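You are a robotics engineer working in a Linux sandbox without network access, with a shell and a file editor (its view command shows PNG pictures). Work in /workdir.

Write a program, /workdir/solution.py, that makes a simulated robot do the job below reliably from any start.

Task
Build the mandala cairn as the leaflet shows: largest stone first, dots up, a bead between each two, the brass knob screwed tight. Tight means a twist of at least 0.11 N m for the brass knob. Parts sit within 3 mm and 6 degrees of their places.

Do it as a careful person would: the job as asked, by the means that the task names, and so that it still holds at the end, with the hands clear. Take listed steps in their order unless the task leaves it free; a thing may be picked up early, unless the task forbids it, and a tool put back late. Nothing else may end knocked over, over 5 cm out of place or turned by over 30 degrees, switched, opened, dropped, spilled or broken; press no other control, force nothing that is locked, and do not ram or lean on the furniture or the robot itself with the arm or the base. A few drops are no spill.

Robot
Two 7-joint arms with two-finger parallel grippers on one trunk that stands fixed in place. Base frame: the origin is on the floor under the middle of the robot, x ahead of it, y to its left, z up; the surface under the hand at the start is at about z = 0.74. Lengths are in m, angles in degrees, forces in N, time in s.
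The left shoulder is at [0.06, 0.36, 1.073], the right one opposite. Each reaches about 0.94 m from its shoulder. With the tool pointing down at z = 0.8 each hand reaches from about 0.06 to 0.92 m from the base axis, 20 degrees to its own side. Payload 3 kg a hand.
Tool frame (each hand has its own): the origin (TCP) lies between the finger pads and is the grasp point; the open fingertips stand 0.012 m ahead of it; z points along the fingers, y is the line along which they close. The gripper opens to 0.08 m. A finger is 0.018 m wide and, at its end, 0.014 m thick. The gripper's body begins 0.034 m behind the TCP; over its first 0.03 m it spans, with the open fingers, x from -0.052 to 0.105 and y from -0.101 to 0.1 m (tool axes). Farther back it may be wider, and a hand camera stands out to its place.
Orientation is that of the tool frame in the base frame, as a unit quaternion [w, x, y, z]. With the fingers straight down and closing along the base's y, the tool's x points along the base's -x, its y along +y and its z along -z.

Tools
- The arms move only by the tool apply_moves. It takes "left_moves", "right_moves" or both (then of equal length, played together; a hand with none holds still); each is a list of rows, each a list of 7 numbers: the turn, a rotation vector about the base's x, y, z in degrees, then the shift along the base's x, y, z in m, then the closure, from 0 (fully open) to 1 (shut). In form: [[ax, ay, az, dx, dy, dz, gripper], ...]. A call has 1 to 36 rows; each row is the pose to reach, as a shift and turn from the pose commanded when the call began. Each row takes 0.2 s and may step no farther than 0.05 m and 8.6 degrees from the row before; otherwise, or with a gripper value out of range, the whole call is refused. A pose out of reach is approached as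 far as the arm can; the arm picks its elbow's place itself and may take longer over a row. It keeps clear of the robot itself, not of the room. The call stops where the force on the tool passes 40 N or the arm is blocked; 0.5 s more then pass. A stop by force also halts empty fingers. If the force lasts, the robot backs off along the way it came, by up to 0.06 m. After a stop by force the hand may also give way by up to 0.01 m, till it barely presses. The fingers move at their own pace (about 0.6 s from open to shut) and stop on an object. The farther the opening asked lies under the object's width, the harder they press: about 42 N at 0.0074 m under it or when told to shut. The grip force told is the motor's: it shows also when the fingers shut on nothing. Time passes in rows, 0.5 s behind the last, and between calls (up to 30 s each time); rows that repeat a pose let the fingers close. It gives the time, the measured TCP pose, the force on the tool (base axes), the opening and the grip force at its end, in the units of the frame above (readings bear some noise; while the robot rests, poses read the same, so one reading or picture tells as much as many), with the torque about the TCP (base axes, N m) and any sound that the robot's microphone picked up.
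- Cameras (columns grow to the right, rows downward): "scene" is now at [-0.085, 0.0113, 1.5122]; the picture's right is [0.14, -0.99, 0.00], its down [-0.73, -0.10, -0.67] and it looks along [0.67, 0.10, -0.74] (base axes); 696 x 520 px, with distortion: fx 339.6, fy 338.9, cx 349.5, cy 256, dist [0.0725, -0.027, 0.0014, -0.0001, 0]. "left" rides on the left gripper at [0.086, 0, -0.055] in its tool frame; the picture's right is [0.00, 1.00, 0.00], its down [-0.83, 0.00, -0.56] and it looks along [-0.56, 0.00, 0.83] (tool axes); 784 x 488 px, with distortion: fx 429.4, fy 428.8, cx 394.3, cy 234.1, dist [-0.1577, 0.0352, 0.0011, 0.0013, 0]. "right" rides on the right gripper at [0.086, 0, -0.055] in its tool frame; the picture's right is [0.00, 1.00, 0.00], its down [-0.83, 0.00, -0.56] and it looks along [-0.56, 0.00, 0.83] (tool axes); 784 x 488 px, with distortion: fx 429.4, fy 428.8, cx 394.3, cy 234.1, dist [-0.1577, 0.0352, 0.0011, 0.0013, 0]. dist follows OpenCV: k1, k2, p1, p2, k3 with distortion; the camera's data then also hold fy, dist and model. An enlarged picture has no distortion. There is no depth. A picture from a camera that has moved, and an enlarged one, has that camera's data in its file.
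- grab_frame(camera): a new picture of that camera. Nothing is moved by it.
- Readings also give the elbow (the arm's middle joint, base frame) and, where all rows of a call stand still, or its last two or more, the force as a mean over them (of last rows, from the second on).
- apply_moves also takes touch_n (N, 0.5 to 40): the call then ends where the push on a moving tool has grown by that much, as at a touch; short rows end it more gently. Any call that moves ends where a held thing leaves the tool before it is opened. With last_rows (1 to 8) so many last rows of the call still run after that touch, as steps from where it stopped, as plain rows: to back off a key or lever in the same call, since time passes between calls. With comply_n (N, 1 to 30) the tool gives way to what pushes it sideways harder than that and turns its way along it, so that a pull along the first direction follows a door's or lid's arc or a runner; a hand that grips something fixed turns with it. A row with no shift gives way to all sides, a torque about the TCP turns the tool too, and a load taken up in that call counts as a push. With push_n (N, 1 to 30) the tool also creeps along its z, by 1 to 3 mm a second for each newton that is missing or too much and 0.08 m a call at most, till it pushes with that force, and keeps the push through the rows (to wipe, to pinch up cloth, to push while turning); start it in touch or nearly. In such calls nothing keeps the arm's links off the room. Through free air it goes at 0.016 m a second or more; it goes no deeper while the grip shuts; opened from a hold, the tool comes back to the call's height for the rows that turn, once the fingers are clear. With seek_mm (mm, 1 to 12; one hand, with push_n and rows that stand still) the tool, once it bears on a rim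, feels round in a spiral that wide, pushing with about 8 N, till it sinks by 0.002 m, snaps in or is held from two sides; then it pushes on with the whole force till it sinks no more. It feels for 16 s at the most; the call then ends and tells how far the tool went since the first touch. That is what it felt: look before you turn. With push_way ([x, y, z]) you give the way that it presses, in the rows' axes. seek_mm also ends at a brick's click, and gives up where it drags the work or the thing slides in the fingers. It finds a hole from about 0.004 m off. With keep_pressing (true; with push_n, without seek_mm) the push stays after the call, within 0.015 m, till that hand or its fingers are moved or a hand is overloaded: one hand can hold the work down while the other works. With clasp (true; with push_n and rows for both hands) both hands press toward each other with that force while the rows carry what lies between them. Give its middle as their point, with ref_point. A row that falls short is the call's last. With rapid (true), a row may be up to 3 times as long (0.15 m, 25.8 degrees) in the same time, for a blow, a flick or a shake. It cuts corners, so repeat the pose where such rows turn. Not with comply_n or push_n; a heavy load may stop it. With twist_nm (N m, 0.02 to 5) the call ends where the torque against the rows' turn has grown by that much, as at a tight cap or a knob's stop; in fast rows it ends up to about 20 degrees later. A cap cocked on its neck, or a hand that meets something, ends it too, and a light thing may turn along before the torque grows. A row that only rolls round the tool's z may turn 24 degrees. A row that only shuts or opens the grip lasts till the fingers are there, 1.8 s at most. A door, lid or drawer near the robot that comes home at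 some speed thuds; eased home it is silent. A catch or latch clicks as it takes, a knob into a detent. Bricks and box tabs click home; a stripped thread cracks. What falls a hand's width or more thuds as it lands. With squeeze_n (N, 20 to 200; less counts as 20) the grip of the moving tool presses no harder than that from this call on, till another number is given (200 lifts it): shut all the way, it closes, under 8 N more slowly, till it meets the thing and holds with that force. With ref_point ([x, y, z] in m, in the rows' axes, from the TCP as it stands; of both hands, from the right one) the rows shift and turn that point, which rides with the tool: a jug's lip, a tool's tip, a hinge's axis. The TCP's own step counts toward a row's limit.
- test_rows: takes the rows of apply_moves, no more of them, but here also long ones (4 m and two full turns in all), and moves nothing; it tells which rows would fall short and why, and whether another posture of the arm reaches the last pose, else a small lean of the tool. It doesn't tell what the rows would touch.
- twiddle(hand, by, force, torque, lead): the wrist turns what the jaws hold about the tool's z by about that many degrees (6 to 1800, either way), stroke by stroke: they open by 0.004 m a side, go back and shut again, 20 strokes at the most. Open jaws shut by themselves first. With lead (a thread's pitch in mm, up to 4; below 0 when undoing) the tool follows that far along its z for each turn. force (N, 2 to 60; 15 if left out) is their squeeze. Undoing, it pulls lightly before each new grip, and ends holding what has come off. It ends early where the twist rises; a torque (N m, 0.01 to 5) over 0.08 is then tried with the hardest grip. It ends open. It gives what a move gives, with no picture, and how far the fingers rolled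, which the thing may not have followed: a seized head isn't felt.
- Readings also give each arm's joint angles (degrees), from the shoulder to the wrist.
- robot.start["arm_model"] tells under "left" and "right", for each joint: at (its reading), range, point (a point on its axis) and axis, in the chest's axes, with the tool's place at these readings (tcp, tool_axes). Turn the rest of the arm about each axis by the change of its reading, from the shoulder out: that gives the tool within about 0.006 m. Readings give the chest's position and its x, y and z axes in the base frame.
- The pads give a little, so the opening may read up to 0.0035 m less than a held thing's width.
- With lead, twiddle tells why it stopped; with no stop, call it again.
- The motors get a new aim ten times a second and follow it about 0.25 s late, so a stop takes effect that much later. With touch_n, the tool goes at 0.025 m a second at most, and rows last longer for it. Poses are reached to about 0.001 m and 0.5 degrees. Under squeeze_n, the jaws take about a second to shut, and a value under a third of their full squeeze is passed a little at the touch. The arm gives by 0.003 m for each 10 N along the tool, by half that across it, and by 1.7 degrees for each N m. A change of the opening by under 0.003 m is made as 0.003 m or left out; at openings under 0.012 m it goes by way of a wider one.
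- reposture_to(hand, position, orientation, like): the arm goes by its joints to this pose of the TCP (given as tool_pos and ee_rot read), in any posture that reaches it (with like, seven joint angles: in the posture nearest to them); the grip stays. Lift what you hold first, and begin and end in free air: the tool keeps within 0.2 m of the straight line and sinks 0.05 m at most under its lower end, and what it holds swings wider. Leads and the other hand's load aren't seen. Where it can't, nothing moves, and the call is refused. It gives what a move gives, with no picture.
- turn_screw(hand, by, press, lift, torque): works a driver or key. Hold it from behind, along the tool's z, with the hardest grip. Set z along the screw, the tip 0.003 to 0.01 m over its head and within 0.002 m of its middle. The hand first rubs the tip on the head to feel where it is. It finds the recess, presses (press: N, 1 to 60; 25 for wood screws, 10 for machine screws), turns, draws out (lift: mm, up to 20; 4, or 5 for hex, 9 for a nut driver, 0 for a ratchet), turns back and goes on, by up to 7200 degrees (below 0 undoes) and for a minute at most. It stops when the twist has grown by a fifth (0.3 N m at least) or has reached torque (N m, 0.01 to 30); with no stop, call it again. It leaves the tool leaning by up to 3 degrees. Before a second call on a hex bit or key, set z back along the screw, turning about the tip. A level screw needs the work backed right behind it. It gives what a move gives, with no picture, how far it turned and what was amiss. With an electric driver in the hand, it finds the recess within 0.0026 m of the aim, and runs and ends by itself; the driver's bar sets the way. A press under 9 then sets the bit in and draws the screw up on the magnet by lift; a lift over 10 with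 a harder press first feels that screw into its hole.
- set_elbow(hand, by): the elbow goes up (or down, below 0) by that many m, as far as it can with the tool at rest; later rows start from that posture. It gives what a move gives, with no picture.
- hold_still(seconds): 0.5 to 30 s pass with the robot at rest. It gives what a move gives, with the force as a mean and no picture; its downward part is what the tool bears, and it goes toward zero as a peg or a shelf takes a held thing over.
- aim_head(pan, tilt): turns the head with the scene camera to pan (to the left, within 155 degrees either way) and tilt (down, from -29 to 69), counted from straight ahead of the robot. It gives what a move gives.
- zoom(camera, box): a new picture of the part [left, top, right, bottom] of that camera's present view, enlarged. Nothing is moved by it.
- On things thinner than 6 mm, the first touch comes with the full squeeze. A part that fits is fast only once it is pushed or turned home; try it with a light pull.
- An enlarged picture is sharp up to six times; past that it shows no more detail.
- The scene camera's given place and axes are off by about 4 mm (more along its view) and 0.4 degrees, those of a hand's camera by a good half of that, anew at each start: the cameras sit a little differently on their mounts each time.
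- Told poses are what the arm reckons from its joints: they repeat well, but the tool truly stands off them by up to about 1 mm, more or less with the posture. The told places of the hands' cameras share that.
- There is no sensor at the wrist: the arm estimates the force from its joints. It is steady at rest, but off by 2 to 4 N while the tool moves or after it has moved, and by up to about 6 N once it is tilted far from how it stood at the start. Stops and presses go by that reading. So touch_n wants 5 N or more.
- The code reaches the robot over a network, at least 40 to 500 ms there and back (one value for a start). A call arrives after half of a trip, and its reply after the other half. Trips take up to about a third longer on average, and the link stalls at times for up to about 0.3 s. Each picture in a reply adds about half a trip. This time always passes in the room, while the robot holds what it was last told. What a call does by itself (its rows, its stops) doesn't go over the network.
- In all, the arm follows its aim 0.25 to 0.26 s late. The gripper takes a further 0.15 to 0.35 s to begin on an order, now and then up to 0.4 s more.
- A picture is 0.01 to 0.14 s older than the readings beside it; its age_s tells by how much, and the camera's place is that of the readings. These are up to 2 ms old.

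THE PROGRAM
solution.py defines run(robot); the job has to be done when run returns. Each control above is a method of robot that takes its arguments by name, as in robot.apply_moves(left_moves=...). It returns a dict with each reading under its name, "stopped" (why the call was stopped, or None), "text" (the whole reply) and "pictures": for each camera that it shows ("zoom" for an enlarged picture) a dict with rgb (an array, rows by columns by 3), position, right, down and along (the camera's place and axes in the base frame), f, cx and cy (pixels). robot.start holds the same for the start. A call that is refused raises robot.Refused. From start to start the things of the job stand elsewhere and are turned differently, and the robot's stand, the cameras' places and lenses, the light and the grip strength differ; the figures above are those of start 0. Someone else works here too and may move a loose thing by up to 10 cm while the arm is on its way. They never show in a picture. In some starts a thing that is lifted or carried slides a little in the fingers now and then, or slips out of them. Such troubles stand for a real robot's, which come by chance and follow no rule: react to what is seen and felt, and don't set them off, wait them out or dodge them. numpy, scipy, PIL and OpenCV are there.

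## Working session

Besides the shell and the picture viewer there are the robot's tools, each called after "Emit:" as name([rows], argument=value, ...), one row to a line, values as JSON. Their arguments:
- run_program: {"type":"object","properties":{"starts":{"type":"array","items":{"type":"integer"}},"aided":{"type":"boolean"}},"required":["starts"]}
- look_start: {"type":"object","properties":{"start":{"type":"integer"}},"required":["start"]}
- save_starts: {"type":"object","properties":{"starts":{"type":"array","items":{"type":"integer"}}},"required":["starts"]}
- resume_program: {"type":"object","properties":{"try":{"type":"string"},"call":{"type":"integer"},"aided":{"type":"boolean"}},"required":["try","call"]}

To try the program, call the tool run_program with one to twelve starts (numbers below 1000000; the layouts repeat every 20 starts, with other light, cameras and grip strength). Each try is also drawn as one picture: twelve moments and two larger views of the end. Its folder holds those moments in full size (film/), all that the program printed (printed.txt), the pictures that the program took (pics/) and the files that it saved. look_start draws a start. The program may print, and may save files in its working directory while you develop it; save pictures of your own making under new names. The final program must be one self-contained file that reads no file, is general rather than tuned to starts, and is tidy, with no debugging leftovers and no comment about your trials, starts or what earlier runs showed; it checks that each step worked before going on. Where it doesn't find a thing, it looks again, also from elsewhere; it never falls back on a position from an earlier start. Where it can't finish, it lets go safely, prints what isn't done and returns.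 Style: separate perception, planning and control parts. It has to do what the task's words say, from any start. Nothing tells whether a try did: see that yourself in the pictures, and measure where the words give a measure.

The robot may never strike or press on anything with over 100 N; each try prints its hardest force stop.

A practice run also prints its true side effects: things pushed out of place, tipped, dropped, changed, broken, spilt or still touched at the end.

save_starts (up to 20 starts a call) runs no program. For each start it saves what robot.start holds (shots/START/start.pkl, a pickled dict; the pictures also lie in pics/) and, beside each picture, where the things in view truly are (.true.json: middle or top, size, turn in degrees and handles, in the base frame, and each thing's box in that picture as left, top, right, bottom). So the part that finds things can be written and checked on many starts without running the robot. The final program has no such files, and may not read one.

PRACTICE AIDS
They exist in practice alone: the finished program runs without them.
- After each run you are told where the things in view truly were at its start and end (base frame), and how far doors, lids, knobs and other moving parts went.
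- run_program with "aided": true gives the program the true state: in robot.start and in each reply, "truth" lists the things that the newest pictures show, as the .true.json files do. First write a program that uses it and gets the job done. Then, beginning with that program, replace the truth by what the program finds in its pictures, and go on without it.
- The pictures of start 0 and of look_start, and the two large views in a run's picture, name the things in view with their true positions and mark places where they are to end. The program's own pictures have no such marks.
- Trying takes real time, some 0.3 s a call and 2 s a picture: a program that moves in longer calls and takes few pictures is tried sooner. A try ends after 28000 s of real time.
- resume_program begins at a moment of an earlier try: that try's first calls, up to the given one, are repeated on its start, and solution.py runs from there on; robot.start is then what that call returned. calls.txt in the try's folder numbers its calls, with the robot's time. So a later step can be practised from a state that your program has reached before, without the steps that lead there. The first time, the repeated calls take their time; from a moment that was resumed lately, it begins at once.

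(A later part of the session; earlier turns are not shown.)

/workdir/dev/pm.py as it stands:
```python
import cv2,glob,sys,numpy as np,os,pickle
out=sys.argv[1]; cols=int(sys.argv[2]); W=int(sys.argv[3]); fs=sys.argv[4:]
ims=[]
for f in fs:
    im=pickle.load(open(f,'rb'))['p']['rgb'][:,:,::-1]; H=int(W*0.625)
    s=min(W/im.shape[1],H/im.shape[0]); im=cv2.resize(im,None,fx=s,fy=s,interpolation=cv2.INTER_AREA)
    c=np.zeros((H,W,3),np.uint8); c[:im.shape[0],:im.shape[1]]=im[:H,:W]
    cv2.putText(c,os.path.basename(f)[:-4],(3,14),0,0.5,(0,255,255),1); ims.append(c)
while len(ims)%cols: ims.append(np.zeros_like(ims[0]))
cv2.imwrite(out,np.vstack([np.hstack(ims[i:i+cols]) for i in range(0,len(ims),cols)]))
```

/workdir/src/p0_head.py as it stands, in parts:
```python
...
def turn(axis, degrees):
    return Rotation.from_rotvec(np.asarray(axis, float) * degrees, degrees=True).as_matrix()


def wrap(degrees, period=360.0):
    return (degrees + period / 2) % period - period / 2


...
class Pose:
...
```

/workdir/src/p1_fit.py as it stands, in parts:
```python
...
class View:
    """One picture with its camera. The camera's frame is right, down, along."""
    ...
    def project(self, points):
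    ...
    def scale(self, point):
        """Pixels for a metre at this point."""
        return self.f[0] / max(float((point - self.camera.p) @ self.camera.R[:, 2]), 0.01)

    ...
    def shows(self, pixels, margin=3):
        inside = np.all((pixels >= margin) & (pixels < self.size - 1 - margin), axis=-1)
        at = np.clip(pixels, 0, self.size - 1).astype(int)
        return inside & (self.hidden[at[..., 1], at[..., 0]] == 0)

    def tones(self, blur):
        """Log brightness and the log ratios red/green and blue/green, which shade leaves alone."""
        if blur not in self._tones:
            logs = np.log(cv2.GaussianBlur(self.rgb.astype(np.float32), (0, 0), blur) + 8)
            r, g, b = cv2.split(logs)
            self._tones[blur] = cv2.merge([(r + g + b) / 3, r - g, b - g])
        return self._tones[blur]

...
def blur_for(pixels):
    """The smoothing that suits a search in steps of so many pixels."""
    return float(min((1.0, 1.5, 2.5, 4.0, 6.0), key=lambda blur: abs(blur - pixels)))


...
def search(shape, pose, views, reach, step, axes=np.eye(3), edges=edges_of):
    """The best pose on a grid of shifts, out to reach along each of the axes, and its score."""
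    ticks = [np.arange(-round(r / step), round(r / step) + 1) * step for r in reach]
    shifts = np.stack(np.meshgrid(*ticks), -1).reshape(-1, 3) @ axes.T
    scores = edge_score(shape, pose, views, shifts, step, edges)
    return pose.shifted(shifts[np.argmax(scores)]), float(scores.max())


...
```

Emit:
run_program(starts=[2,4,6,7,11,16], aided=true)

```text
start 2: the program ran to its end; ended at 7 s after 9 calls; force stops 0; side effects: none; picture: runs/012_start2/film.png
truly, at the start (base frame, m): drilled blue stone middle [0.503, 0.199, 0.759], turned -15.0 degrees; wooden bead middle [0.622, 0.185, 0.756], turned 180.0 degrees; drilled teal stone middle [0.593, -0.271, 0.758], turned 10.0 degrees; wooden bead middle [0.603, -0.181, 0.756], turned -90.0 degrees; drilled purple stone middle [0.593, 0.289, 0.758], turned 5.0 degrees; wooden bead middle [0.493, 0.289, 0.756], turned -90.0 degrees; drilled red stone middle [0.516, -0.162, 0.757], turned -63.0 degrees; brass knob middle [0.493, -0.271, 0.762], turned -90.0 degrees; cairn foot middle [0.563, 0.009, 0.827], turned -90.0 degrees; cairn work board middle [0.543, 0.009, 0.744], turned -90.0 degrees
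truly, at the end (base frame, m): drilled blue stone middle [0.503, 0.199, 0.759], turned -15.0 degrees; wooden bead middle [0.622, 0.185, 0.756], turned 180.0 degrees; drilled teal stone middle [0.593, -0.271, 0.758], turned 10.0 degrees; wooden bead middle [0.603, -0.181, 0.756], turned -90.0 degrees; drilled purple stone middle [0.593, 0.289, 0.758], turned 5.0 degrees; wooden bead middle [0.493, 0.289, 0.756], turned -90.0 degrees; drilled red stone middle [0.516, -0.162, 0.757], turned -63.0 degrees; brass knob middle [0.493, -0.271, 0.762], turned -90.0 degrees; cairn foot middle [0.563, 0.009, 0.827], turned -90.0 degrees; cairn work board middle [0.543, 0.009, 0.744], turned -90.0 degrees; cairn leaflet middle [0.865, -0.012, 0.873], turned -96.0 degrees
6.9

start 4: the program ran to its end; ended at 4 s after 9 calls; force stops 0; side effects: none; picture: runs/012_start4/film.png
truly, at the start (base frame, m): drilled blue stone middle [0.603, 0.199, 0.759], turned -15.0 degrees; wooden bead middle [0.703, 0.199, 0.756], turned -90.0 degrees; drilled teal stone middle [0.693, -0.271, 0.758], turned 10.0 degrees; wooden bead middle [0.703, -0.181, 0.756], turned -90.0 degrees; drilled purple stone middle [0.689, 0.298, 0.758], turned -5.0 degrees; wooden bead middle [0.593, 0.289, 0.756], turned -90.0 degrees; drilled red stone middle [0.603, -0.181, 0.757], turned -10.0 degrees; brass knob middle [0.593, -0.271, 0.762], turned -90.0 degrees; cairn foot middle [0.663, 0.009, 0.827], turned -90.0 degrees; cairn work board middle [0.643, 0.009, 0.744], turned -90.0 degrees
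truly, at the end (base frame, m): drilled blue stone middle [0.603, 0.199, 0.759], turned -15.0 degrees; wooden bead middle [0.703, 0.199, 0.756], turned -90.0 degrees; drilled teal stone middle [0.693, -0.271, 0.758], turned 10.0 degrees; wooden bead middle [0.703, -0.181, 0.756], turned -90.0 degrees; drilled purple stone middle [0.689, 0.298, 0.758], turned -5.0 degrees; wooden bead middle [0.593, 0.289, 0.756], turned -90.0 degrees; drilled red stone middle [0.603, -0.181, 0.757], turned -10.0 degrees; brass knob middle [0.627, -0.324, 0.762], turned -88.0 degrees; cairn foot middle [0.663, 0.009, 0.827], turned -90.0 degrees; cairn work board middle [0.643, 0.009, 0.744], turned -90.0 degrees; cairn leaflet middle [0.966, 0.01, 0.873], turned -80.0 degrees
4.3

start 6: the program ran to its end; ended at 7 s after 9 calls; force stops 0; side effects: none; picture: runs/012_start6/film.png
truly, at the start (base frame, m): drilled blue stone middle [0.639, 0.142, 0.759], turned 18.0 degrees; wooden bead middle [0.753, 0.149, 0.756], turned -90.0 degrees; drilled teal stone middle [0.743, -0.321, 0.758], turned 10.0 degrees; wooden bead middle [0.753, -0.231, 0.756], turned -90.0 degrees; drilled purple stone middle [0.743, 0.239, 0.758], turned 5.0 degrees; wooden bead middle [0.643, 0.239, 0.756], turned -90.0 degrees; drilled red stone middle [0.666, -0.219, 0.757], turned 121.0 degrees; brass knob middle [0.643, -0.321, 0.762], turned -90.0 degrees; cairn foot middle [0.713, -0.041, 0.827], turned -90.0 degrees; cairn work board middle [0.693, -0.041, 0.744], turned -90.0 degrees; cairn leaflet middle [0.991, -0.13, 0.873], turned -87.0 degrees
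truly, at the end (base frame, m): drilled blue stone middle [0.639, 0.142, 0.759], turned 18.0 degrees; wooden bead middle [0.753, 0.149, 0.756], turned -90.0 degrees; drilled teal stone middle [0.743, -0.321, 0.758], turned 10.0 degrees; wooden bead middle [0.753, -0.231, 0.756], turned -90.0 degrees; drilled purple stone middle [0.743, 0.239, 0.758], turned 5.0 degrees; wooden bead middle [0.643, 0.239, 0.756], turned -90.0 degrees; drilled red stone middle [0.666, -0.219, 0.757], turned 121.0 degrees; brass knob middle [0.643, -0.321, 0.762], turned -90.0 degrees; cairn foot middle [0.713, -0.041, 0.827], turned -90.0 degrees; cairn work board middle [0.693, -0.041, 0.744], turned -90.0 degrees; cairn leaflet middle [0.991, -0.13, 0.873], turned -87.0 degrees
6.4

start 7: the program ran to its end; ended at 7 s after 9 calls; force stops 0; side effects: none; picture: runs/012_start7/film.png
truly, at the start (base frame, m): drilled blue stone middle [0.588, 0.213, 0.759], turned -97.0 degrees; wooden bead middle [0.684, 0.2, 0.756], turned -55.0 degrees; drilled teal stone middle [0.682, -0.256, 0.758], turned -69.0 degrees; wooden bead middle [0.703, -0.181, 0.756], turned -90.0 degrees; drilled purple stone middle [0.693, 0.289, 0.758], turned 5.0 degrees; wooden bead middle [0.593, 0.289, 0.756], turned -90.0 degrees; drilled red stone middle [0.603, -0.181, 0.757], turned -10.0 degrees; brass knob middle [0.593, -0.271, 0.762], turned -90.0 degrees; cairn foot middle [0.663, 0.009, 0.827], turned -90.0 degrees; cairn work board middle [0.643, 0.009, 0.744], turned -90.0 degrees
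truly, at the end (base frame, m): drilled blue stone middle [0.588, 0.213, 0.759], turned -97.0 degrees; wooden bead middle [0.684, 0.2, 0.756], turned -55.0 degrees; drilled teal stone middle [0.682, -0.256, 0.758], turned -69.0 degrees; wooden bead middle [0.703, -0.181, 0.756], turned -90.0 degrees; drilled purple stone middle [0.693, 0.289, 0.758], turned 5.0 degrees; wooden bead middle [0.593, 0.289, 0.756], turned -90.0 degrees; drilled red stone middle [0.603, -0.181, 0.757], turned -10.0 degrees; brass knob middle [0.593, -0.271, 0.762], turned -90.0 degrees; cairn foot middle [0.663, 0.009, 0.827], turned -90.0 degrees; cairn work board middle [0.643, 0.009, 0.744], turned -90.0 degrees; cairn leaflet middle [0.939, -0.021, 0.873], turned -83.0 degrees
6.6

start 11: the program ran to its end; ended at 7 s after 9 calls; force stops 0; side effects: none; picture: runs/012_start11/film.png
truly, at the start (base frame, m): drilled blue stone middle [0.553, 0.199, 0.759], turned -15.0 degrees; wooden bead middle [0.653, 0.199, 0.756], turned -90.0 degrees; drilled teal stone middle [0.643, -0.271, 0.758], turned 10.0 degrees; wooden bead middle [0.643, -0.189, 0.756], turned -127.0 degrees; drilled purple stone middle [0.643, 0.289, 0.758], turned 5.0 degrees; wooden bead middle [0.543, 0.289, 0.756], turned -90.0 degrees; drilled red stone middle [0.572, -0.195, 0.757], turned 168.0 degrees; brass knob middle [0.554, -0.266, 0.762], turned 115.0 degrees; cairn foot middle [0.613, 0.009, 0.827], turned -90.0 degrees; cairn work board middle [0.593, 0.009, 0.744], turned -90.0 degrees
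truly, at the end (base frame, m): drilled blue stone middle [0.553, 0.199, 0.759], turned -15.0 degrees; wooden bead middle [0.653, 0.199, 0.756], turned -90.0 degrees; drilled teal stone middle [0.643, -0.271, 0.758], turned 10.0 degrees; wooden bead middle [0.643, -0.189, 0.756], turned -127.0 degrees; drilled purple stone middle [0.643, 0.289, 0.758], turned 5.0 degrees; wooden bead middle [0.543, 0.289, 0.756], turned -90.0 degrees; drilled red stone middle [0.572, -0.195, 0.757], turned 168.0 degrees; brass knob middle [0.554, -0.266, 0.762], turned 115.0 degrees; cairn foot middle [0.613, 0.009, 0.827], turned -90.0 degrees; cairn work board middle [0.593, 0.009, 0.744], turned -90.0 degrees; cairn leaflet middle [0.901, -0.031, 0.873], turned -84.0 degrees
6.4

start 16: the program ran to its end; ended at 6 s after 9 calls; force stops 0; side effects: none; picture: runs/012_start16/film.png
truly, at the start (base frame, m): drilled blue stone middle [0.403, 0.199, 0.759], turned -15.0 degrees; wooden bead middle [0.493, 0.214, 0.756], turned 153.0 degrees; drilled teal stone middle [0.493, -0.271, 0.758], turned 10.0 degrees; wooden bead middle [0.503, -0.181, 0.756], turned -90.0 degrees; drilled purple stone middle [0.508, 0.302, 0.758], turned -162.0 degrees; wooden bead middle [0.393, 0.289, 0.756], turned -90.0 degrees; drilled red stone middle [0.403, -0.181, 0.757], turned -10.0 degrees; brass knob middle [0.398, -0.291, 0.762], turned 12.0 degrees; cairn leaflet middle [0.728, -0.04, 0.873], turned -93.0 degrees; cairn foot middle [0.463, 0.009, 0.827], turned -90.0 degrees; cairn work board middle [0.443, 0.009, 0.744], turned -90.0 degrees
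truly, at the end (base frame, m): drilled blue stone middle [0.403, 0.199, 0.759], turned -15.0 degrees; wooden bead middle [0.493, 0.214, 0.756], turned 153.0 degrees; drilled teal stone middle [0.493, -0.271, 0.758], turned 10.0 degrees; wooden bead middle [0.503, -0.181, 0.756], turned -90.0 degrees; drilled purple stone middle [0.508, 0.302, 0.758], turned -162.0 degrees; wooden bead middle [0.393, 0.289, 0.756], turned -90.0 degrees; drilled red stone middle [0.403, -0.181, 0.757], turned -10.0 degrees; brass knob middle [0.398, -0.291, 0.762], turned 12.0 degrees; cairn foot middle [0.463, 0.009, 0.827], turned -90.0 degrees; cairn work board middle [0.443, 0.009, 0.744], turned -90.0 degrees; cairn leaflet middle [0.728, -0.04, 0.873], turned -93.0 degrees
5.5
```

```bash
cd /workdir; ls -lt --time-style=full-iso runs | head -12
```

```text
total 60
drwxr-xr-x 4 agent agent 4096 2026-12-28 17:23:29.568052272 +0000 012_start7
drwxr-xr-x 4 agent agent 4096 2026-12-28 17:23:27.984052196 +0000 012_start2
drwxr-xr-x 4 agent agent 4096 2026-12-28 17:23:07.512051217 +0000 012_start6
drwxr-xr-x 4 agent agent 4096 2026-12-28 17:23:05.576051125 +0000 012_start11
drwxr-xr-x 4 agent agent 4096 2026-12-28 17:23:05.344051113 +0000 012_start4
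drwxr-xr-x 4 agent agent 4096 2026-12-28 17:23:04.804051088 +0000 012_start16
drwxr-xr-x 4 agent agent 4096 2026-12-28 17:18:03.932036704 +0000 011_start0
drwxr-xr-x 4 agent agent 4096 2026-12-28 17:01:44.283989871 +0000 009_start0
drwxr-xr-x 4 agent agent 4096 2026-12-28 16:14:19.179853857 +0000 008_start0
drwxr-xr-x 4 agent agent 4096 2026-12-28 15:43:01.791764106 +0000 007_start0
drwxr-xr-x 4 agent agent 4096 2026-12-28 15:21:30.135702357 +0000 006_start0
```

```bash
cd /workdir; python3 dev/pm.py pics/a.png 3 640 runs/012_start{4,6,16}/p000* runs/012_start{4,6,16}/p001* runs/012_start{4,7,11}/p003* runs/012_start{4,7,11}/p005*
```

```text
(no output)
```

View /workdir/pics/a.png

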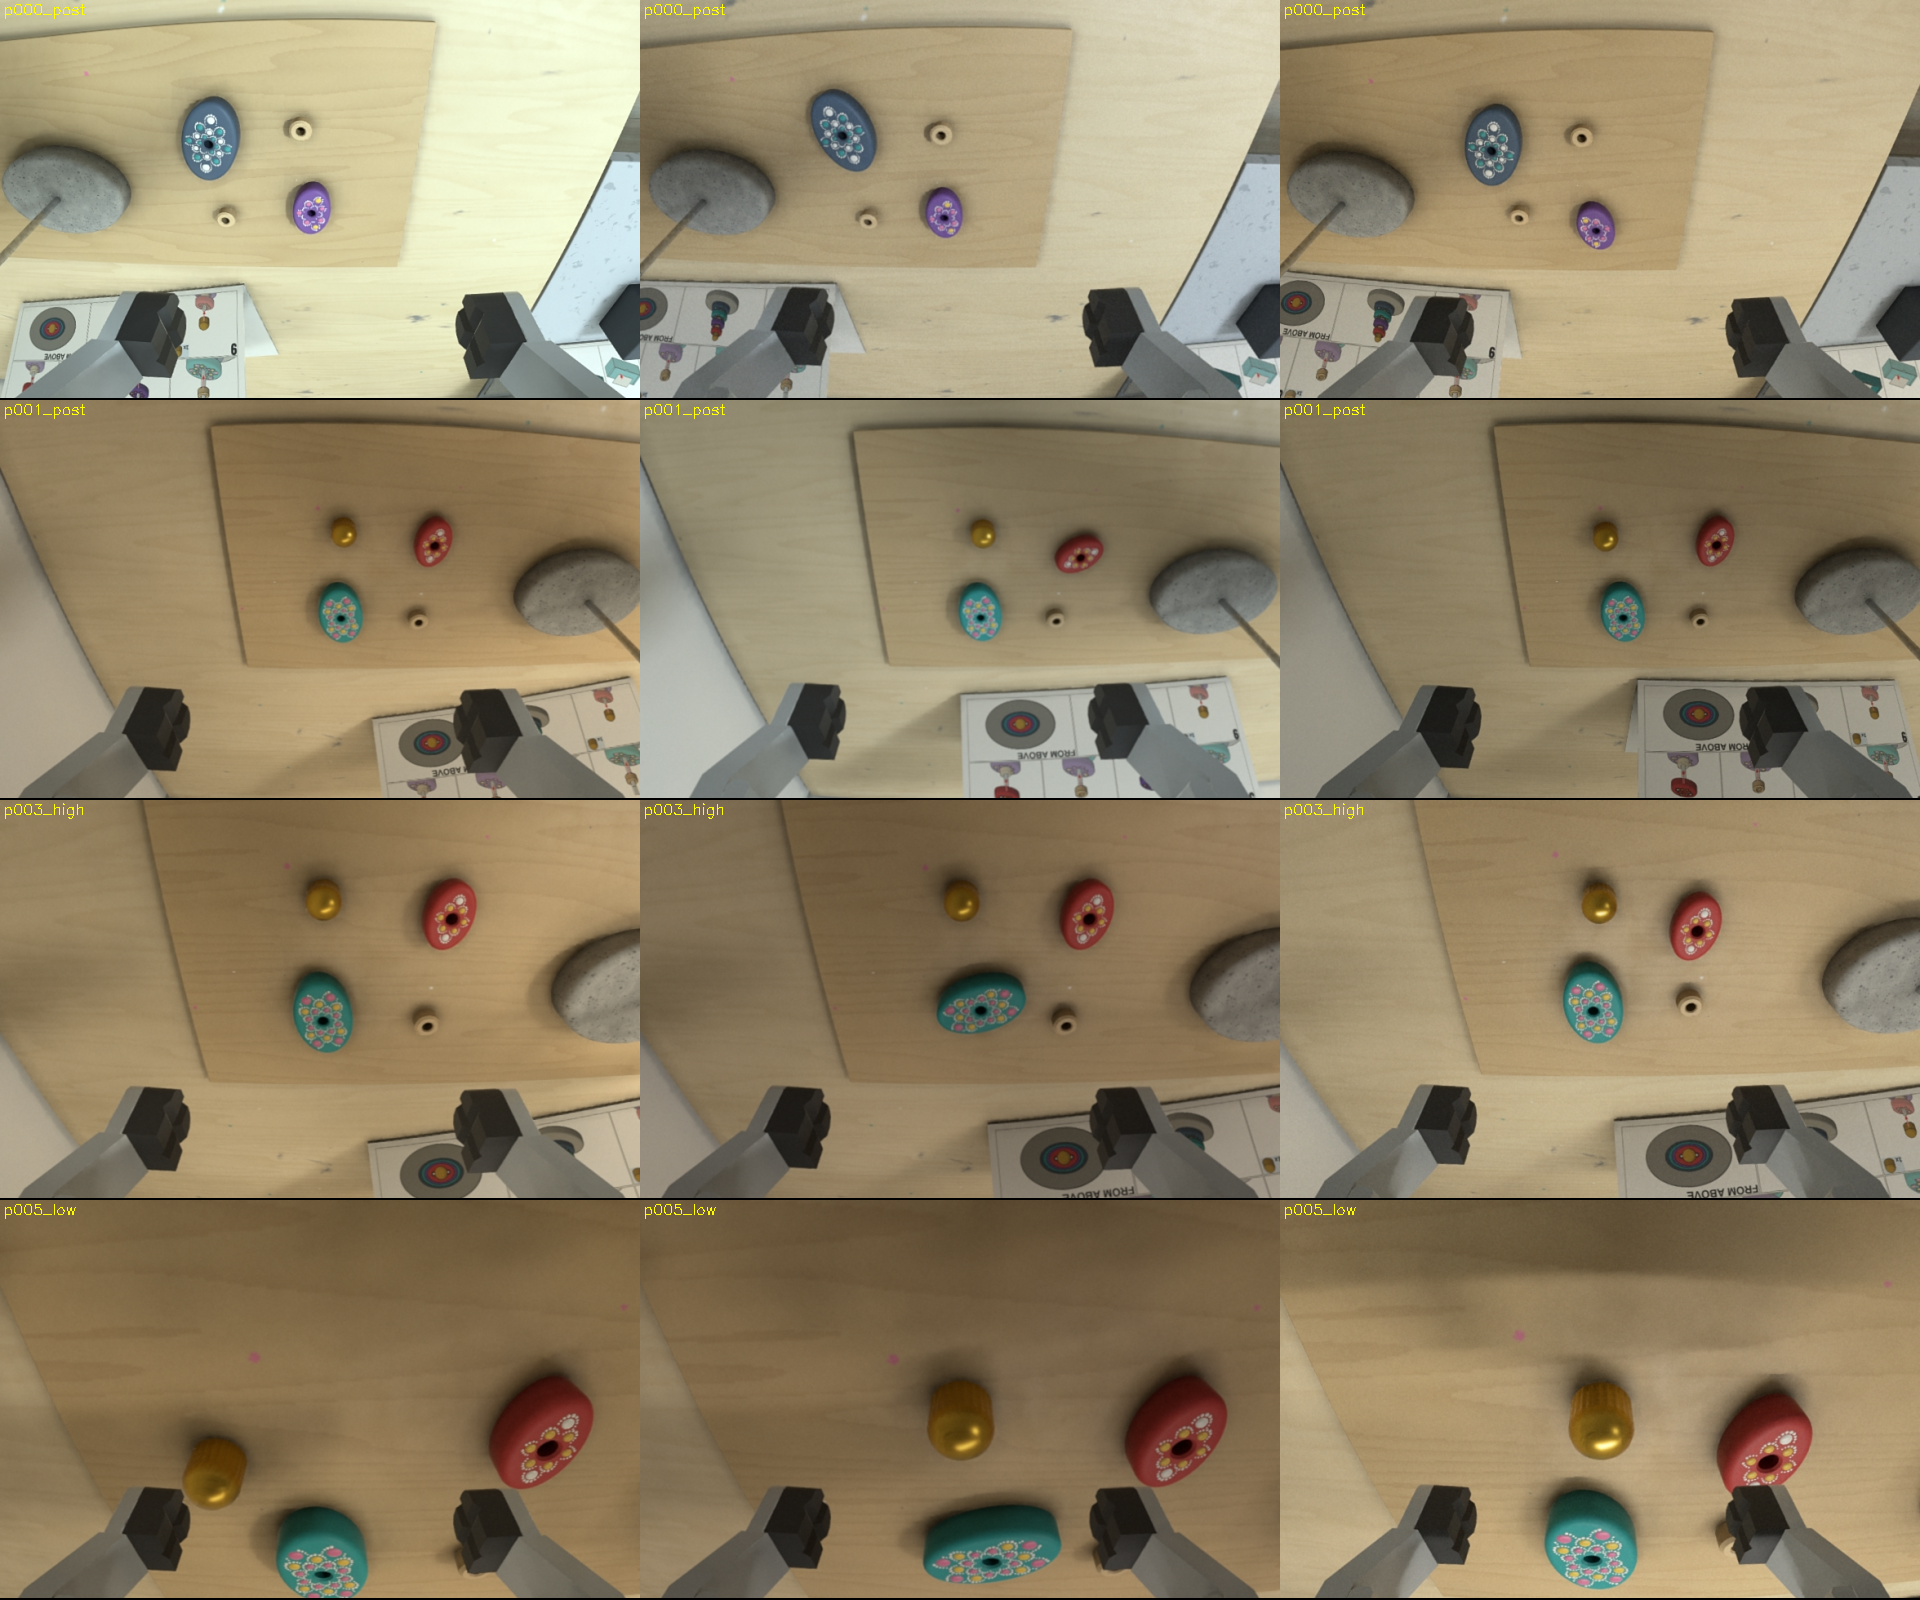

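```bash
cd /workdir; cut -c1-420 runs/008_start0/printed.txt | sed 's/drilled //g; s/wooden bead.\{40\}//g'; echo; sed -n '/^def run/,$p' runs/009_start0/solution.py; grep -av "^\[" runs/009_start0/printed.txt | cut -c1-420 | head -30
```

```text
start 255.8 [0.6125, 0.1095, 0.9154] [0.001, 0.707, -0.707, -0.002] F [-1.4, 2.0, 0.9] T [0.13, -0.28, -0.04] gap 0.0243 41.8  []
push 257.7 [0.6125, 0.1095, 0.9154] [0.001, 0.707, -0.707, -0.003] F [-2.1, 1.5, 4.5] T [0.12, -0.22, -0.05] gap 0.0243 42.1  []
[('blue', [0.613, 0.109, 0.787], 91.0, 0), ('eal', [0.613, 0.109, 0.82], 90.0, 0), ('urp', [0.613, 0.109, 0.853], -90.0, 0), ('red ', [0.612, 0.109, 0.884], 90.0, 0), ('brass knob', [0.613, 0.109, 0.913], -1.0, 0), ('cairn foot', [0.61
tw 287.4 [0.6128, 0.109, 0.9134] [0.002, 0.708, -0.706, 0.002] F [-3.0, 1.6, 0.8] T [-0.25, -0.29, 0.0] gap 0.0388 0.1  ['fingers rolled: 360.0', 'strokes: 4']
[('blue', [0.613, 0.109, 0.787], 91.0, 0), ('eal', [0.613, 0.108, 0.82], 90.0, 0), ('urp', [0.613, 0.109, 0.853], -90.0, 0), ('red ', [0.612, 0.109, 0.884], 90.0, 0), ('brass knob', [0.613, 0.109, 0.912], 0.0, 0), ('cairn foot', [0.613
['right_joint angles: [24.3, 43.1, 21.4, 81.1, -17.1, 59.2, -40.8]']
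tw 340.2 [0.6129, 0.1088, 0.9108] [-0.005, -0.706, 0.708, 0.0] F [-3.7, 0.6, 0.7] T [-0.05, -0.38, 0.07] gap 0.0388 0.1  ['fingers rolled: 720.0', 'strokes: 6']
[('blue', [0.613, 0.109, 0.787], 91.0, 0), ('eal', [0.613, 0.108, 0.82], 90.0, 0), ('urp', [0.613, 0.109, 0.853], -90.0, 0), ('red ', [0.612, 0.109, 0.884], 90.0, 0), ('brass knob', [0.613, 0.109, 0.909], -1.0, 0), ('cairn foot', [0.61
['right_joint angles: [24.9, 43.4, 20.6, 80.8, -16.3, 59.4, -41.1]']
tw 408.5 [0.613, 0.1088, 0.9054] [-0.005, 0.579, 0.815, 0.0] F [-2.5, -1.9, -0.2] T [0.21, -0.31, 0.02] gap 0.0388 0.1  ['fingers rolled: 1060.0', 'strokes: 7']
[('blue', [0.613, 0.109, 0.787], 91.0, 0), ('eal', [0.613, 0.108, 0.82], 90.0, 0), ('urp', [0.613, 0.109, 0.853], -91.0, 0), ('red ', [0.612, 0.109, 0.884], 89.0, 0), ('brass knob', [0.613, 0.109, 0.906], 17.0, 0), ('cairn foot', [0.61
['right_joint angles: [45.7, 41.8, -7.3, 81.8, 6.5, 57.0, 107.5]']
tw 433.4 [0.6128, 0.1092, 0.905] [-0.001, 0.904, -0.427, -0.002] F [0.5, -0.5, -1.5] T [0.19, 0.16, 0.0] gap 0.0391 0.0 the twist at the wrist rose to the torque asked for ['fingers rolled: 32.0', 'strokes: 2']
[('blue', [0.613, 0.109, 0.787], 91.0, 0), ('eal', [0.613, 0.108, 0.82], 89.0, 0), ('urp', [0.613, 0.109, 0.853], -92.0, 0), ('red ', [0.612, 0.109, 0.884], 87.0, 0), ('brass knob', [0.613, 0.109, 0.905], -6.0, 0), ('cairn foot', [0.61
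['right_joint angles: [20.0, 45.1, 27.1, 81.2, -21.8, 58.9, -77.9]']

def run(robot):
    b=B(robot); h='right'; b.last=robot.hold_still(seconds=0.5); b.g[h]=1-0.039/0.08
    def tr(tag):
        b.pic(h,tag=tag); print([(t['name'][6:12],t['centre'][2],t['yaw']) for t in b.truth if abs(t['centre'][1]-0.109)<0.02 and 'board' not in t['name']])
    tr('a')
    for tq in (0.09,0.11,0.13,0.16,0.16,0.2,0.25,0.3,0.4,0.55):
        r=b.call('twiddle',hand=h,by=120,force=15,torque=tq,lead=1.25); print(tq,r['time'],r['stopped'],r.get('fingers rolled'),r.get('strokes'),[k for k in r if 'sound' in k or 'hear' in k]); tr('tw')
    print([l for l in r['text'].split('\n') if not l.startswith(('left','right','chest','truth'))], list(r))
0.09 432.2 the twist at the wrist rose to the torque asked for 3.0 2 []
0.11 446.3 the twist at the wrist rose to the torque asked for 0.0 2 []
0.13 460.0 the twist at the wrist rose to the torque asked for 1.0 2 []
0.16 473.7 the twist at the wrist rose to the torque asked for 1.0 2 []
0.16 488.2 the twist at the wrist rose to the torque asked for 2.0 2 []
0.2 502.3 the twist at the wrist rose to the torque asked for 2.0 2 []
0.25 521.5 None 120.0 3 []
0.3 540.4 None 120.0 3 []
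0.4 559.6 None 120.0 3 []
0.55 577.9 None 120.0 3 []
```

```bash
cd /workdir; python3 dev/pm.py pics/a.png 4 480 runs/007_start0/p*_in.pkl runs/007_start0/p*_done.pkl
```

```text
(no output)
```

View /workdir/pics/a.png

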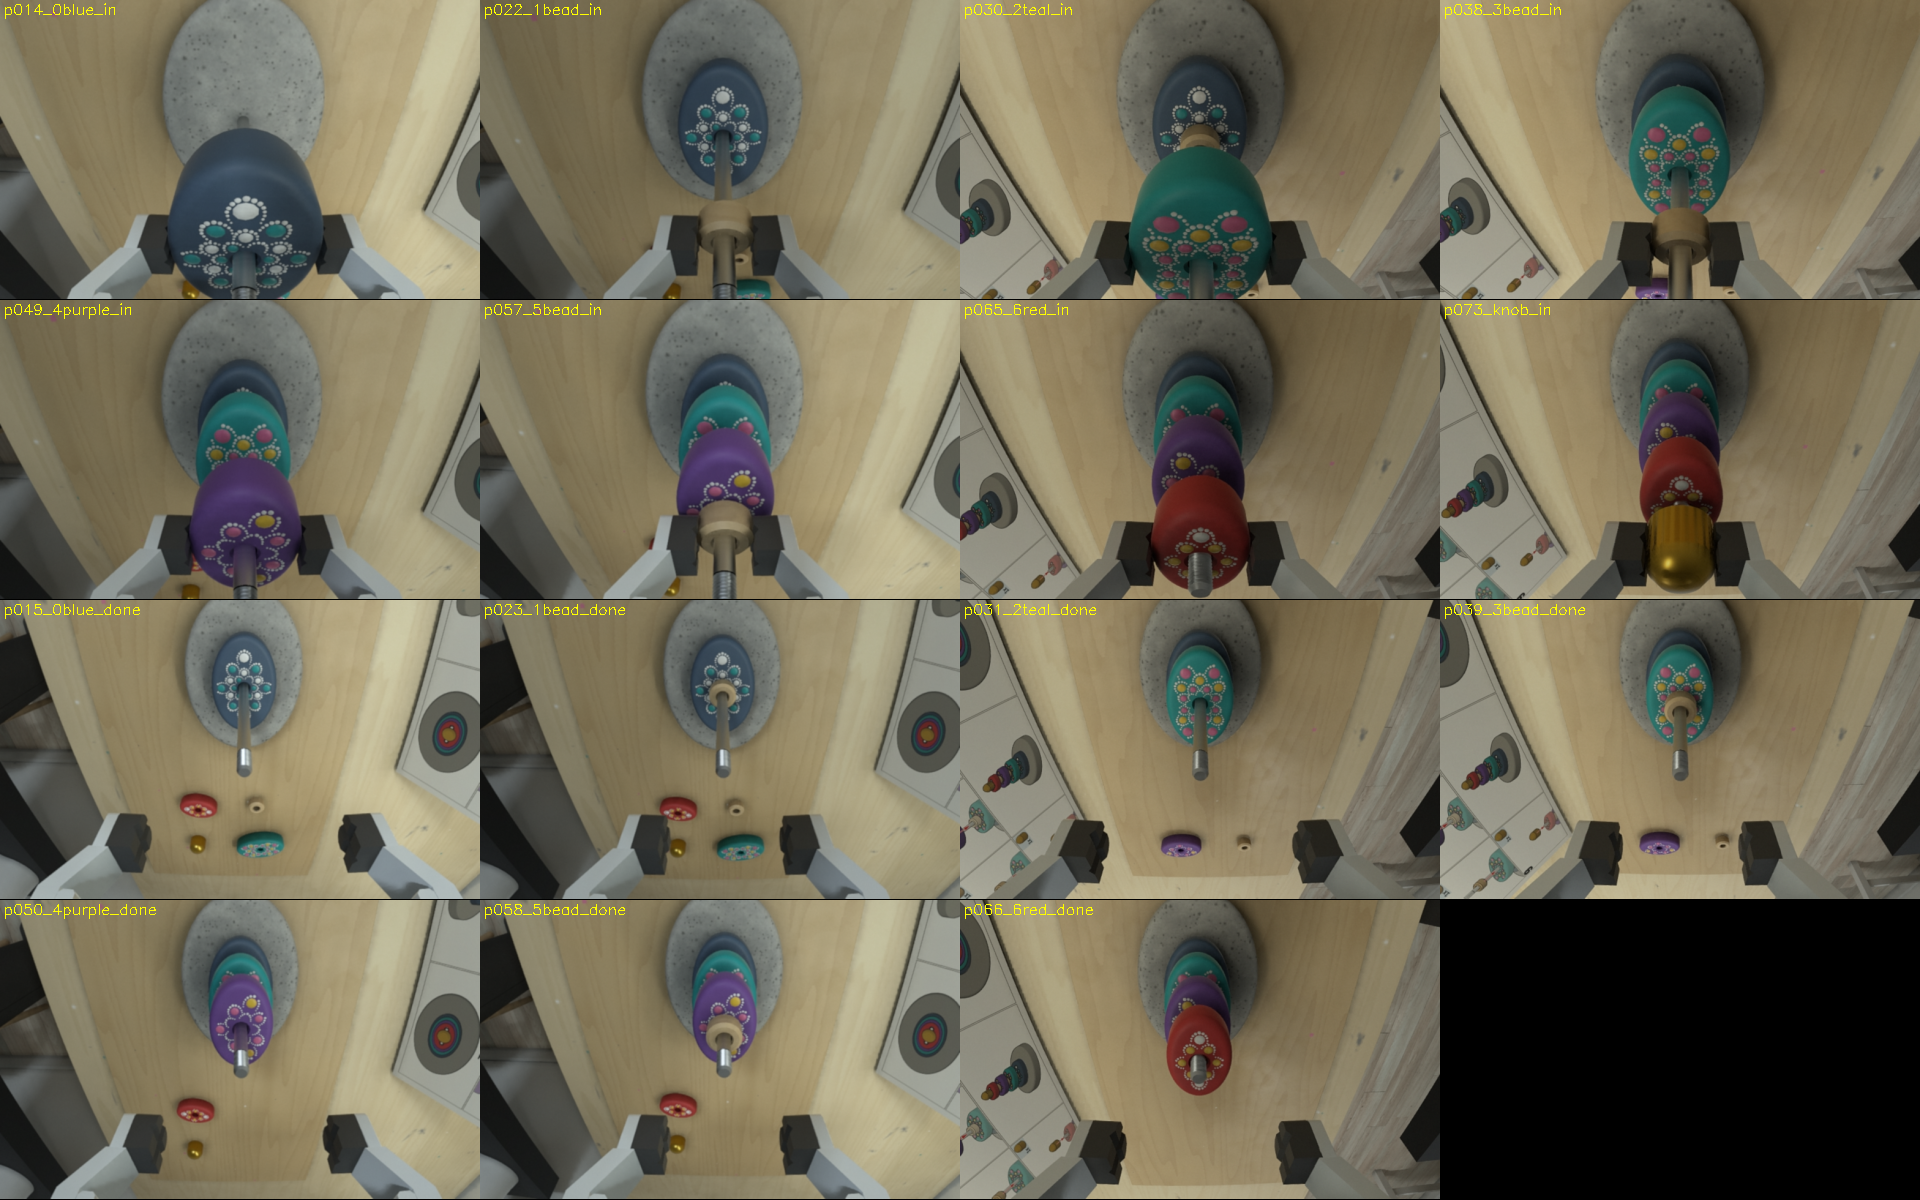

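```bash
cd /workdir; cat > src/p3_find.py <<'E'


# ======================================================================================
# Perception: finding things on the work board
# ======================================================================================

# Log ratios red/green and blue/green of each colour, less those of the wood it lies on.
HUES = {"red": (1.28, 0.3), "purple": (0.49, 1.23), "blue": (-0.38, 0.49), "teal": (-1.57, 0.26),
        "brass": (0.28, -1.7), "grey": (-0.1, 0.22)}
SURE = 0.5                      # share of a shape's edges that a picture has to bear out


def oval(half_length, half_width, yaw, radius):
    """A square mask of the given radius, in cells, with an ellipse in its middle."""
    cells = np.stack(np.mgrid[-radius:radius + 1, -radius:radius + 1], -1) @ turn(UP, yaw)[:2, :2]
    return (np.hypot(cells[..., 0] / half_length, cells[..., 1] / half_width) <= 1).astype(np.float32)


class TopView:
    """A view spread out on a level plane, with its tones counted from those of the wood."""

    def __init__(self, view, middle, half, step):
        self.step = step
        ticks = [np.arange(-h, h, step) for h in half]
        self.points = middle + np.stack(np.meshgrid(*ticks, [0.0], indexing="ij"), -1)[:, :, 0]
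        pixels = view.project(self.points)
        self.seen = view.shows(pixels)
        blur = blur_for(0.5 * step * view.scale(middle))
        self.tones = cv2.remap(view.tones(blur), pixels.astype(np.float32), None, cv2.INTER_LINEAR)
        if self.seen.any():
            self.tones -= np.median(self.tones[self.seen], axis=0)
        self.chroma = np.linalg.norm(self.tones[..., 1:], axis=-1)

    def cells(self, length):
        return max(int(round(length / self.step)), 1)

    def likeness(self, colour):
        """For each cell, from 0 to 1: how much it looks like that colour."""
        hue = np.array(HUES[colour], np.float32)
        full = np.linalg.norm(hue)
        along = self.tones[..., 1:] @ hue / full
        across = np.sqrt(np.maximum(self.chroma ** 2 - along ** 2, 0))
        like = np.clip(along / (0.3 * full) - 0.7, 0, 1) * (across < 0.05 + 0.55 * along)
        return (like * (along < 3 * full) * self.seen).astype(np.float32)

    def peaks(self, score, count, apart, least):
        """The cells where the score is highest, so far apart."""
        score, found = score.copy(), []
        while len(found) < count and score.max() > least:
            found.append(np.unravel_index(np.argmax(score), score.shape))
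            cv2.circle(score, (int(found[-1][1]), int(found[-1][0])), self.cells(apart), 0, -1)
        return found

    def blobs(self, shape, count):
        """Likely poses of the shape: patches of its colour and size."""
        like = self.likeness(shape.colour)
        a, b, rim = shape.length / 2 / self.step, shape.width / 2 / self.step, 0.008 / self.step
        radius = int(a + 3 * rim)
        yaws, scores = range(0, 1 if shape.is_round else 180, 15), []
        for yaw in yaws:
            inside = oval(a, b, yaw, radius)
            around = oval(a + 2.5 * rim, b + 2.5 * rim, yaw, radius) - oval(a + rim, b + rim, yaw, radius)
            scores.append(cv2.filter2D(like, -1, inside / inside.sum() - around / around.sum(),
                                       borderType=cv2.BORDER_CONSTANT))
        scores = np.array(scores)
        return [Pose(self.points[at], turn(UP, yaws[np.argmax(scores[:, at[0], at[1]])]))
                for at in self.peaks(scores.max(0), count, shape.width / 2, 0.2)]

    def specks(self, shape, count):
        """Likely poses of a wooden shape: small patches of light and dark with no colour round them."""
        size = self.cells(shape.width)
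        corners = cv2.cornerMinEigenVal(np.ascontiguousarray(self.tones[..., 0]), size, ksize=3)
        painted = np.max([self.likeness(colour) for colour in HUES], axis=0)
        painted = cv2.blur(np.maximum(painted, ~self.seen), (size, size))
        return [Pose(self.points[at]) for at in
                self.peaks(np.sqrt(np.abs(corners)) * (painted < 0.25), count, shape.width, 0.004)]

    def leaflet(self):
        """Cells that show the leaflet's white paper, and how far inside its outline each lies."""
        paper = (self.likeness("grey") > 0.5).astype(np.uint8)
        for work, length in ((cv2.MORPH_OPEN, 0.008), (cv2.MORPH_CLOSE, 0.03)):
            paper = cv2.morphologyEx(paper, work, np.ones((self.cells(length),) * 2, np.uint8))
        inside = cv2.distanceTransform(paper | ~self.seen, cv2.DIST_L2, 3) * self.step
        return self.points[paper > 0], inside[paper > 0]


def settle(shape, pose, views, reach, turns=(0,)):
    """Fit a shape that rests on a level surface, from a pose that may be off by reach."""
    step = max(reach / 6, 1 * MM)
    turns = (0,) if shape.is_round and pose.tilt < 45 else turns
    tried = [search(shape, Pose(pose.p, turn(UP, by) @ pose.R), views, [reach, reach, 0], step)
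             for by in turns]
    pose = max(tried, key=lambda found: found[1])[0]
    return fit(shape, pose, views, [0.004, 0.004, 0.0007, 0, 0, 8], max(1.5 * step, 2.5 * MM))


def find_foot(view, board_z):
    """The foot's pose, if the view shows it anywhere within the arms' reach."""
    top = TopView(view, np.array([0.6, 0.0, board_z + FOOT.height / 2]), (0.35, 0.5), 4 * MM)
    found = [settle(FOOT, pose, [view], 0.012, (-8, 0, 8)) for pose in top.blobs(FOOT, 3)]
    return next((pose for pose, support in found if support > SURE), None)


def find_parts(view, shape, middle, half):
    """The poses of all parts of this shape that lie round middle, a point on the board."""
    top = TopView(view, middle + UP * shape.height / 2, half, 2 * MM)
    guesses = top.specks(shape, 6) if shape.colour == "wood" else top.blobs(shape, 2)
    return [settle(shape, pose, [view], 0.008, (-8, 0, 8)) for pose in guesses]
E
cat > dev/t6.py <<'E'
exec(open('/workdir/dev/tools.py').read())
starts=sorted(int(s) for s in os.listdir('shots'))
for s in starts:
    d=pickle.load(open(f'shots/{s}/start.pkl','rb')); T=json.load(open(f'shots/{s}/pics/000_scene.true.json'))['things']
    f=[t for t in T if 'foot' in t['name']][0]; t0=time.time()
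    v=View(d['pictures']['scene'])
    top = TopView(v, np.array([0.6, 0.0, 0.749 + FOOT.height / 2]), (0.35, 0.5), 4 * MM)
    found=[settle(FOOT, pose, [v], 0.012, (-8, 0, 8)) for pose in top.blobs(FOOT, 3)]
    print(s,round(time.time()-t0,2),[(((p.p[:2]-f['centre'][:2])*1000).round(0).tolist(),round(wrap(p.yaw-f['yaw'],180),1),round(su,2)) for p,su in found])
E
python3 dev/t6.py
```

```text
0 0.16 [([3.0, 2.0], 0.2, 1.0), ([-303.0, -553.0], 25.6, 0.44), ([-300.0, 327.0], -4.1, 0.52)]
1 0.12 [([-2.0, 0.0], -0.2, 1.0), ([289.0, -439.0], -7.8, 0.68), ([-302.0, 398.0], -10.0, 0.54)]
2 0.15 [([2.0, 6.0], 0.2, 1.0), ([343.0, 418.0], -7.5, 0.37), ([-296.0, 396.0], 6.3, 0.5)]
3 0.15 [([-8.0, 4.0], 0.0, 1.0), ([-312.0, 364.0], -10.0, 0.44), ([279.0, -352.0], 37.2, 0.46)]
4 0.14 [([-1.0, -0.0], -1.0, 0.89), ([250.0, 319.0], 0.1, 0.48), ([-382.0, -470.0], 19.7, 0.44)]
5 0.13 [([-1.0, -3.0], -1.6, 0.91), ([-299.0, 474.0], -9.4, 0.56), ([-300.0, 400.0], 3.4, 0.4)]
6 0.14 [([-3.0, -3.0], 0.2, 0.97), ([-434.0, -403.0], 15.8, 0.31), ([208.0, 39.0], 7.3, 0.58)]
7 0.12 [([3.0, -5.0], -0.2, 1.0), ([229.0, 45.0], 87.4, 0.74), ([248.0, -194.0], 31.1, 0.72)]
8 0.13 [([2.0, 5.0], -1.3, 1.0), ([-300.0, 505.0], 3.2, 0.54), ([295.0, -93.0], -8.7, 0.4)]
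9 0.13 [([-7.0, 4.0], 0.0, 1.0), ([242.0, 125.0], -19.8, 0.44), ([228.0, 59.0], -35.6, 0.48)]
10 0.12 [([6.0, 6.0], -0.7, 1.0), ([228.0, -419.0], 73.8, 0.36), ([222.0, -248.0], -10.3, 0.52)]
11 0.12 [([-5.0, 4.0], -0.9, 1.0), ([-302.0, 401.0], -4.0, 0.58), ([247.0, -92.0], -57.7, 0.69)]
12 0.12 [([-4.0, -0.0], -0.4, 1.0), ([283.0, 62.0], 82.5, 0.73), ([-303.0, 473.0], -9.5, 0.52)]
13 0.12 [([-1.0, 9.0], 0.0, 1.0), ([316.0, 430.0], 80.0, 0.46), ([-298.0, 396.0], -6.1, 0.49)]
14 0.12 [([-3.0, -7.0], -0.2, 1.0), ([237.0, 89.0], 88.7, 0.6), ([222.0, 159.0], -66.2, 0.76)]
15 0.12 [([10.0, 5.0], -0.0, 1.0), ([212.0, -113.0], 6.2, 0.56), ([-416.0, -353.0], 29.0, 0.32)]
16 0.12 [([1.0, -4.0], -1.2, 0.91), ([454.0, -253.0], -4.7, 0.42), ([400.0, 132.0], -80.9, 0.57)]
17 0.12 [([-0.0, -0.0], -0.5, 0.92), ([-305.0, 477.0], -7.3, 0.44), ([273.0, 63.0], 77.7, 0.62)]
18 0.12 [([8.0, -1.0], 0.4, 1.0), ([-311.0, 529.0], -43.8, 0.39), ([314.0, -342.0], -7.3, 0.49)]
19 0.11 [([4.0, 5.0], -0.1, 0.99), ([241.0, 37.0], -22.9, 0.62), ([241.0, 100.0], -9.6, 0.62)]
101 0.12 [([-13.0, 7.0], -1.4, 0.91), ([-308.0, 398.0], -0.1, 0.62), ([-320.0, 358.0], -38.7, 0.51)]
222 0.13 [([-8.0, -1.0], -0.4, 1.0), ([350.0, 411.0], -7.2, 0.38), ([360.0, 280.0], -7.0, 0.47)]
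343 0.12 [([-3.0, 4.0], 0.1, 1.0), ([-302.0, 371.0], 13.5, 0.59), ([261.0, -124.0], 84.0, 0.53)]
464 0.13 [([1.0, 3.0], 0.3, 1.0), ([240.0, -376.0], 37.3, 0.61), ([220.0, 422.0], -11.8, 0.62)]
585 0.12 [([8.0, 10.0], -1.1, 1.0), ([297.0, 345.0], -7.6, 0.58), ([286.0, 497.0], -85.7, 0.34)]
706 0.12 [([-4.0, 2.0], -0.1, 1.0), ([-409.0, -397.0], 6.2, 0.46), ([207.0, 43.0], 11.0, 0.59)]
827 0.12 [([-7.0, 8.0], -0.5, 0.96), ([233.0, -94.0], -31.3, 0.79), ([221.0, 58.0], 87.6, 0.8)]
948 0.13 [([-4.0, 3.0], -0.0, 1.0), ([288.0, 415.0], -19.0, 0.76), ([260.0, -105.0], 83.3, 0.46)]
1069 0.12 [([-8.0, 13.0], -0.5, 1.0), ([-372.0, -462.0], 24.6, 0.21), ([229.0, 70.0], -36.1, 0.48)]
1190 0.15 [([11.0, 5.0], -0.0, 0.99), ([240.0, 172.0], -22.1, 0.69), ([253.0, -40.0], 7.0, 0.69)]
```

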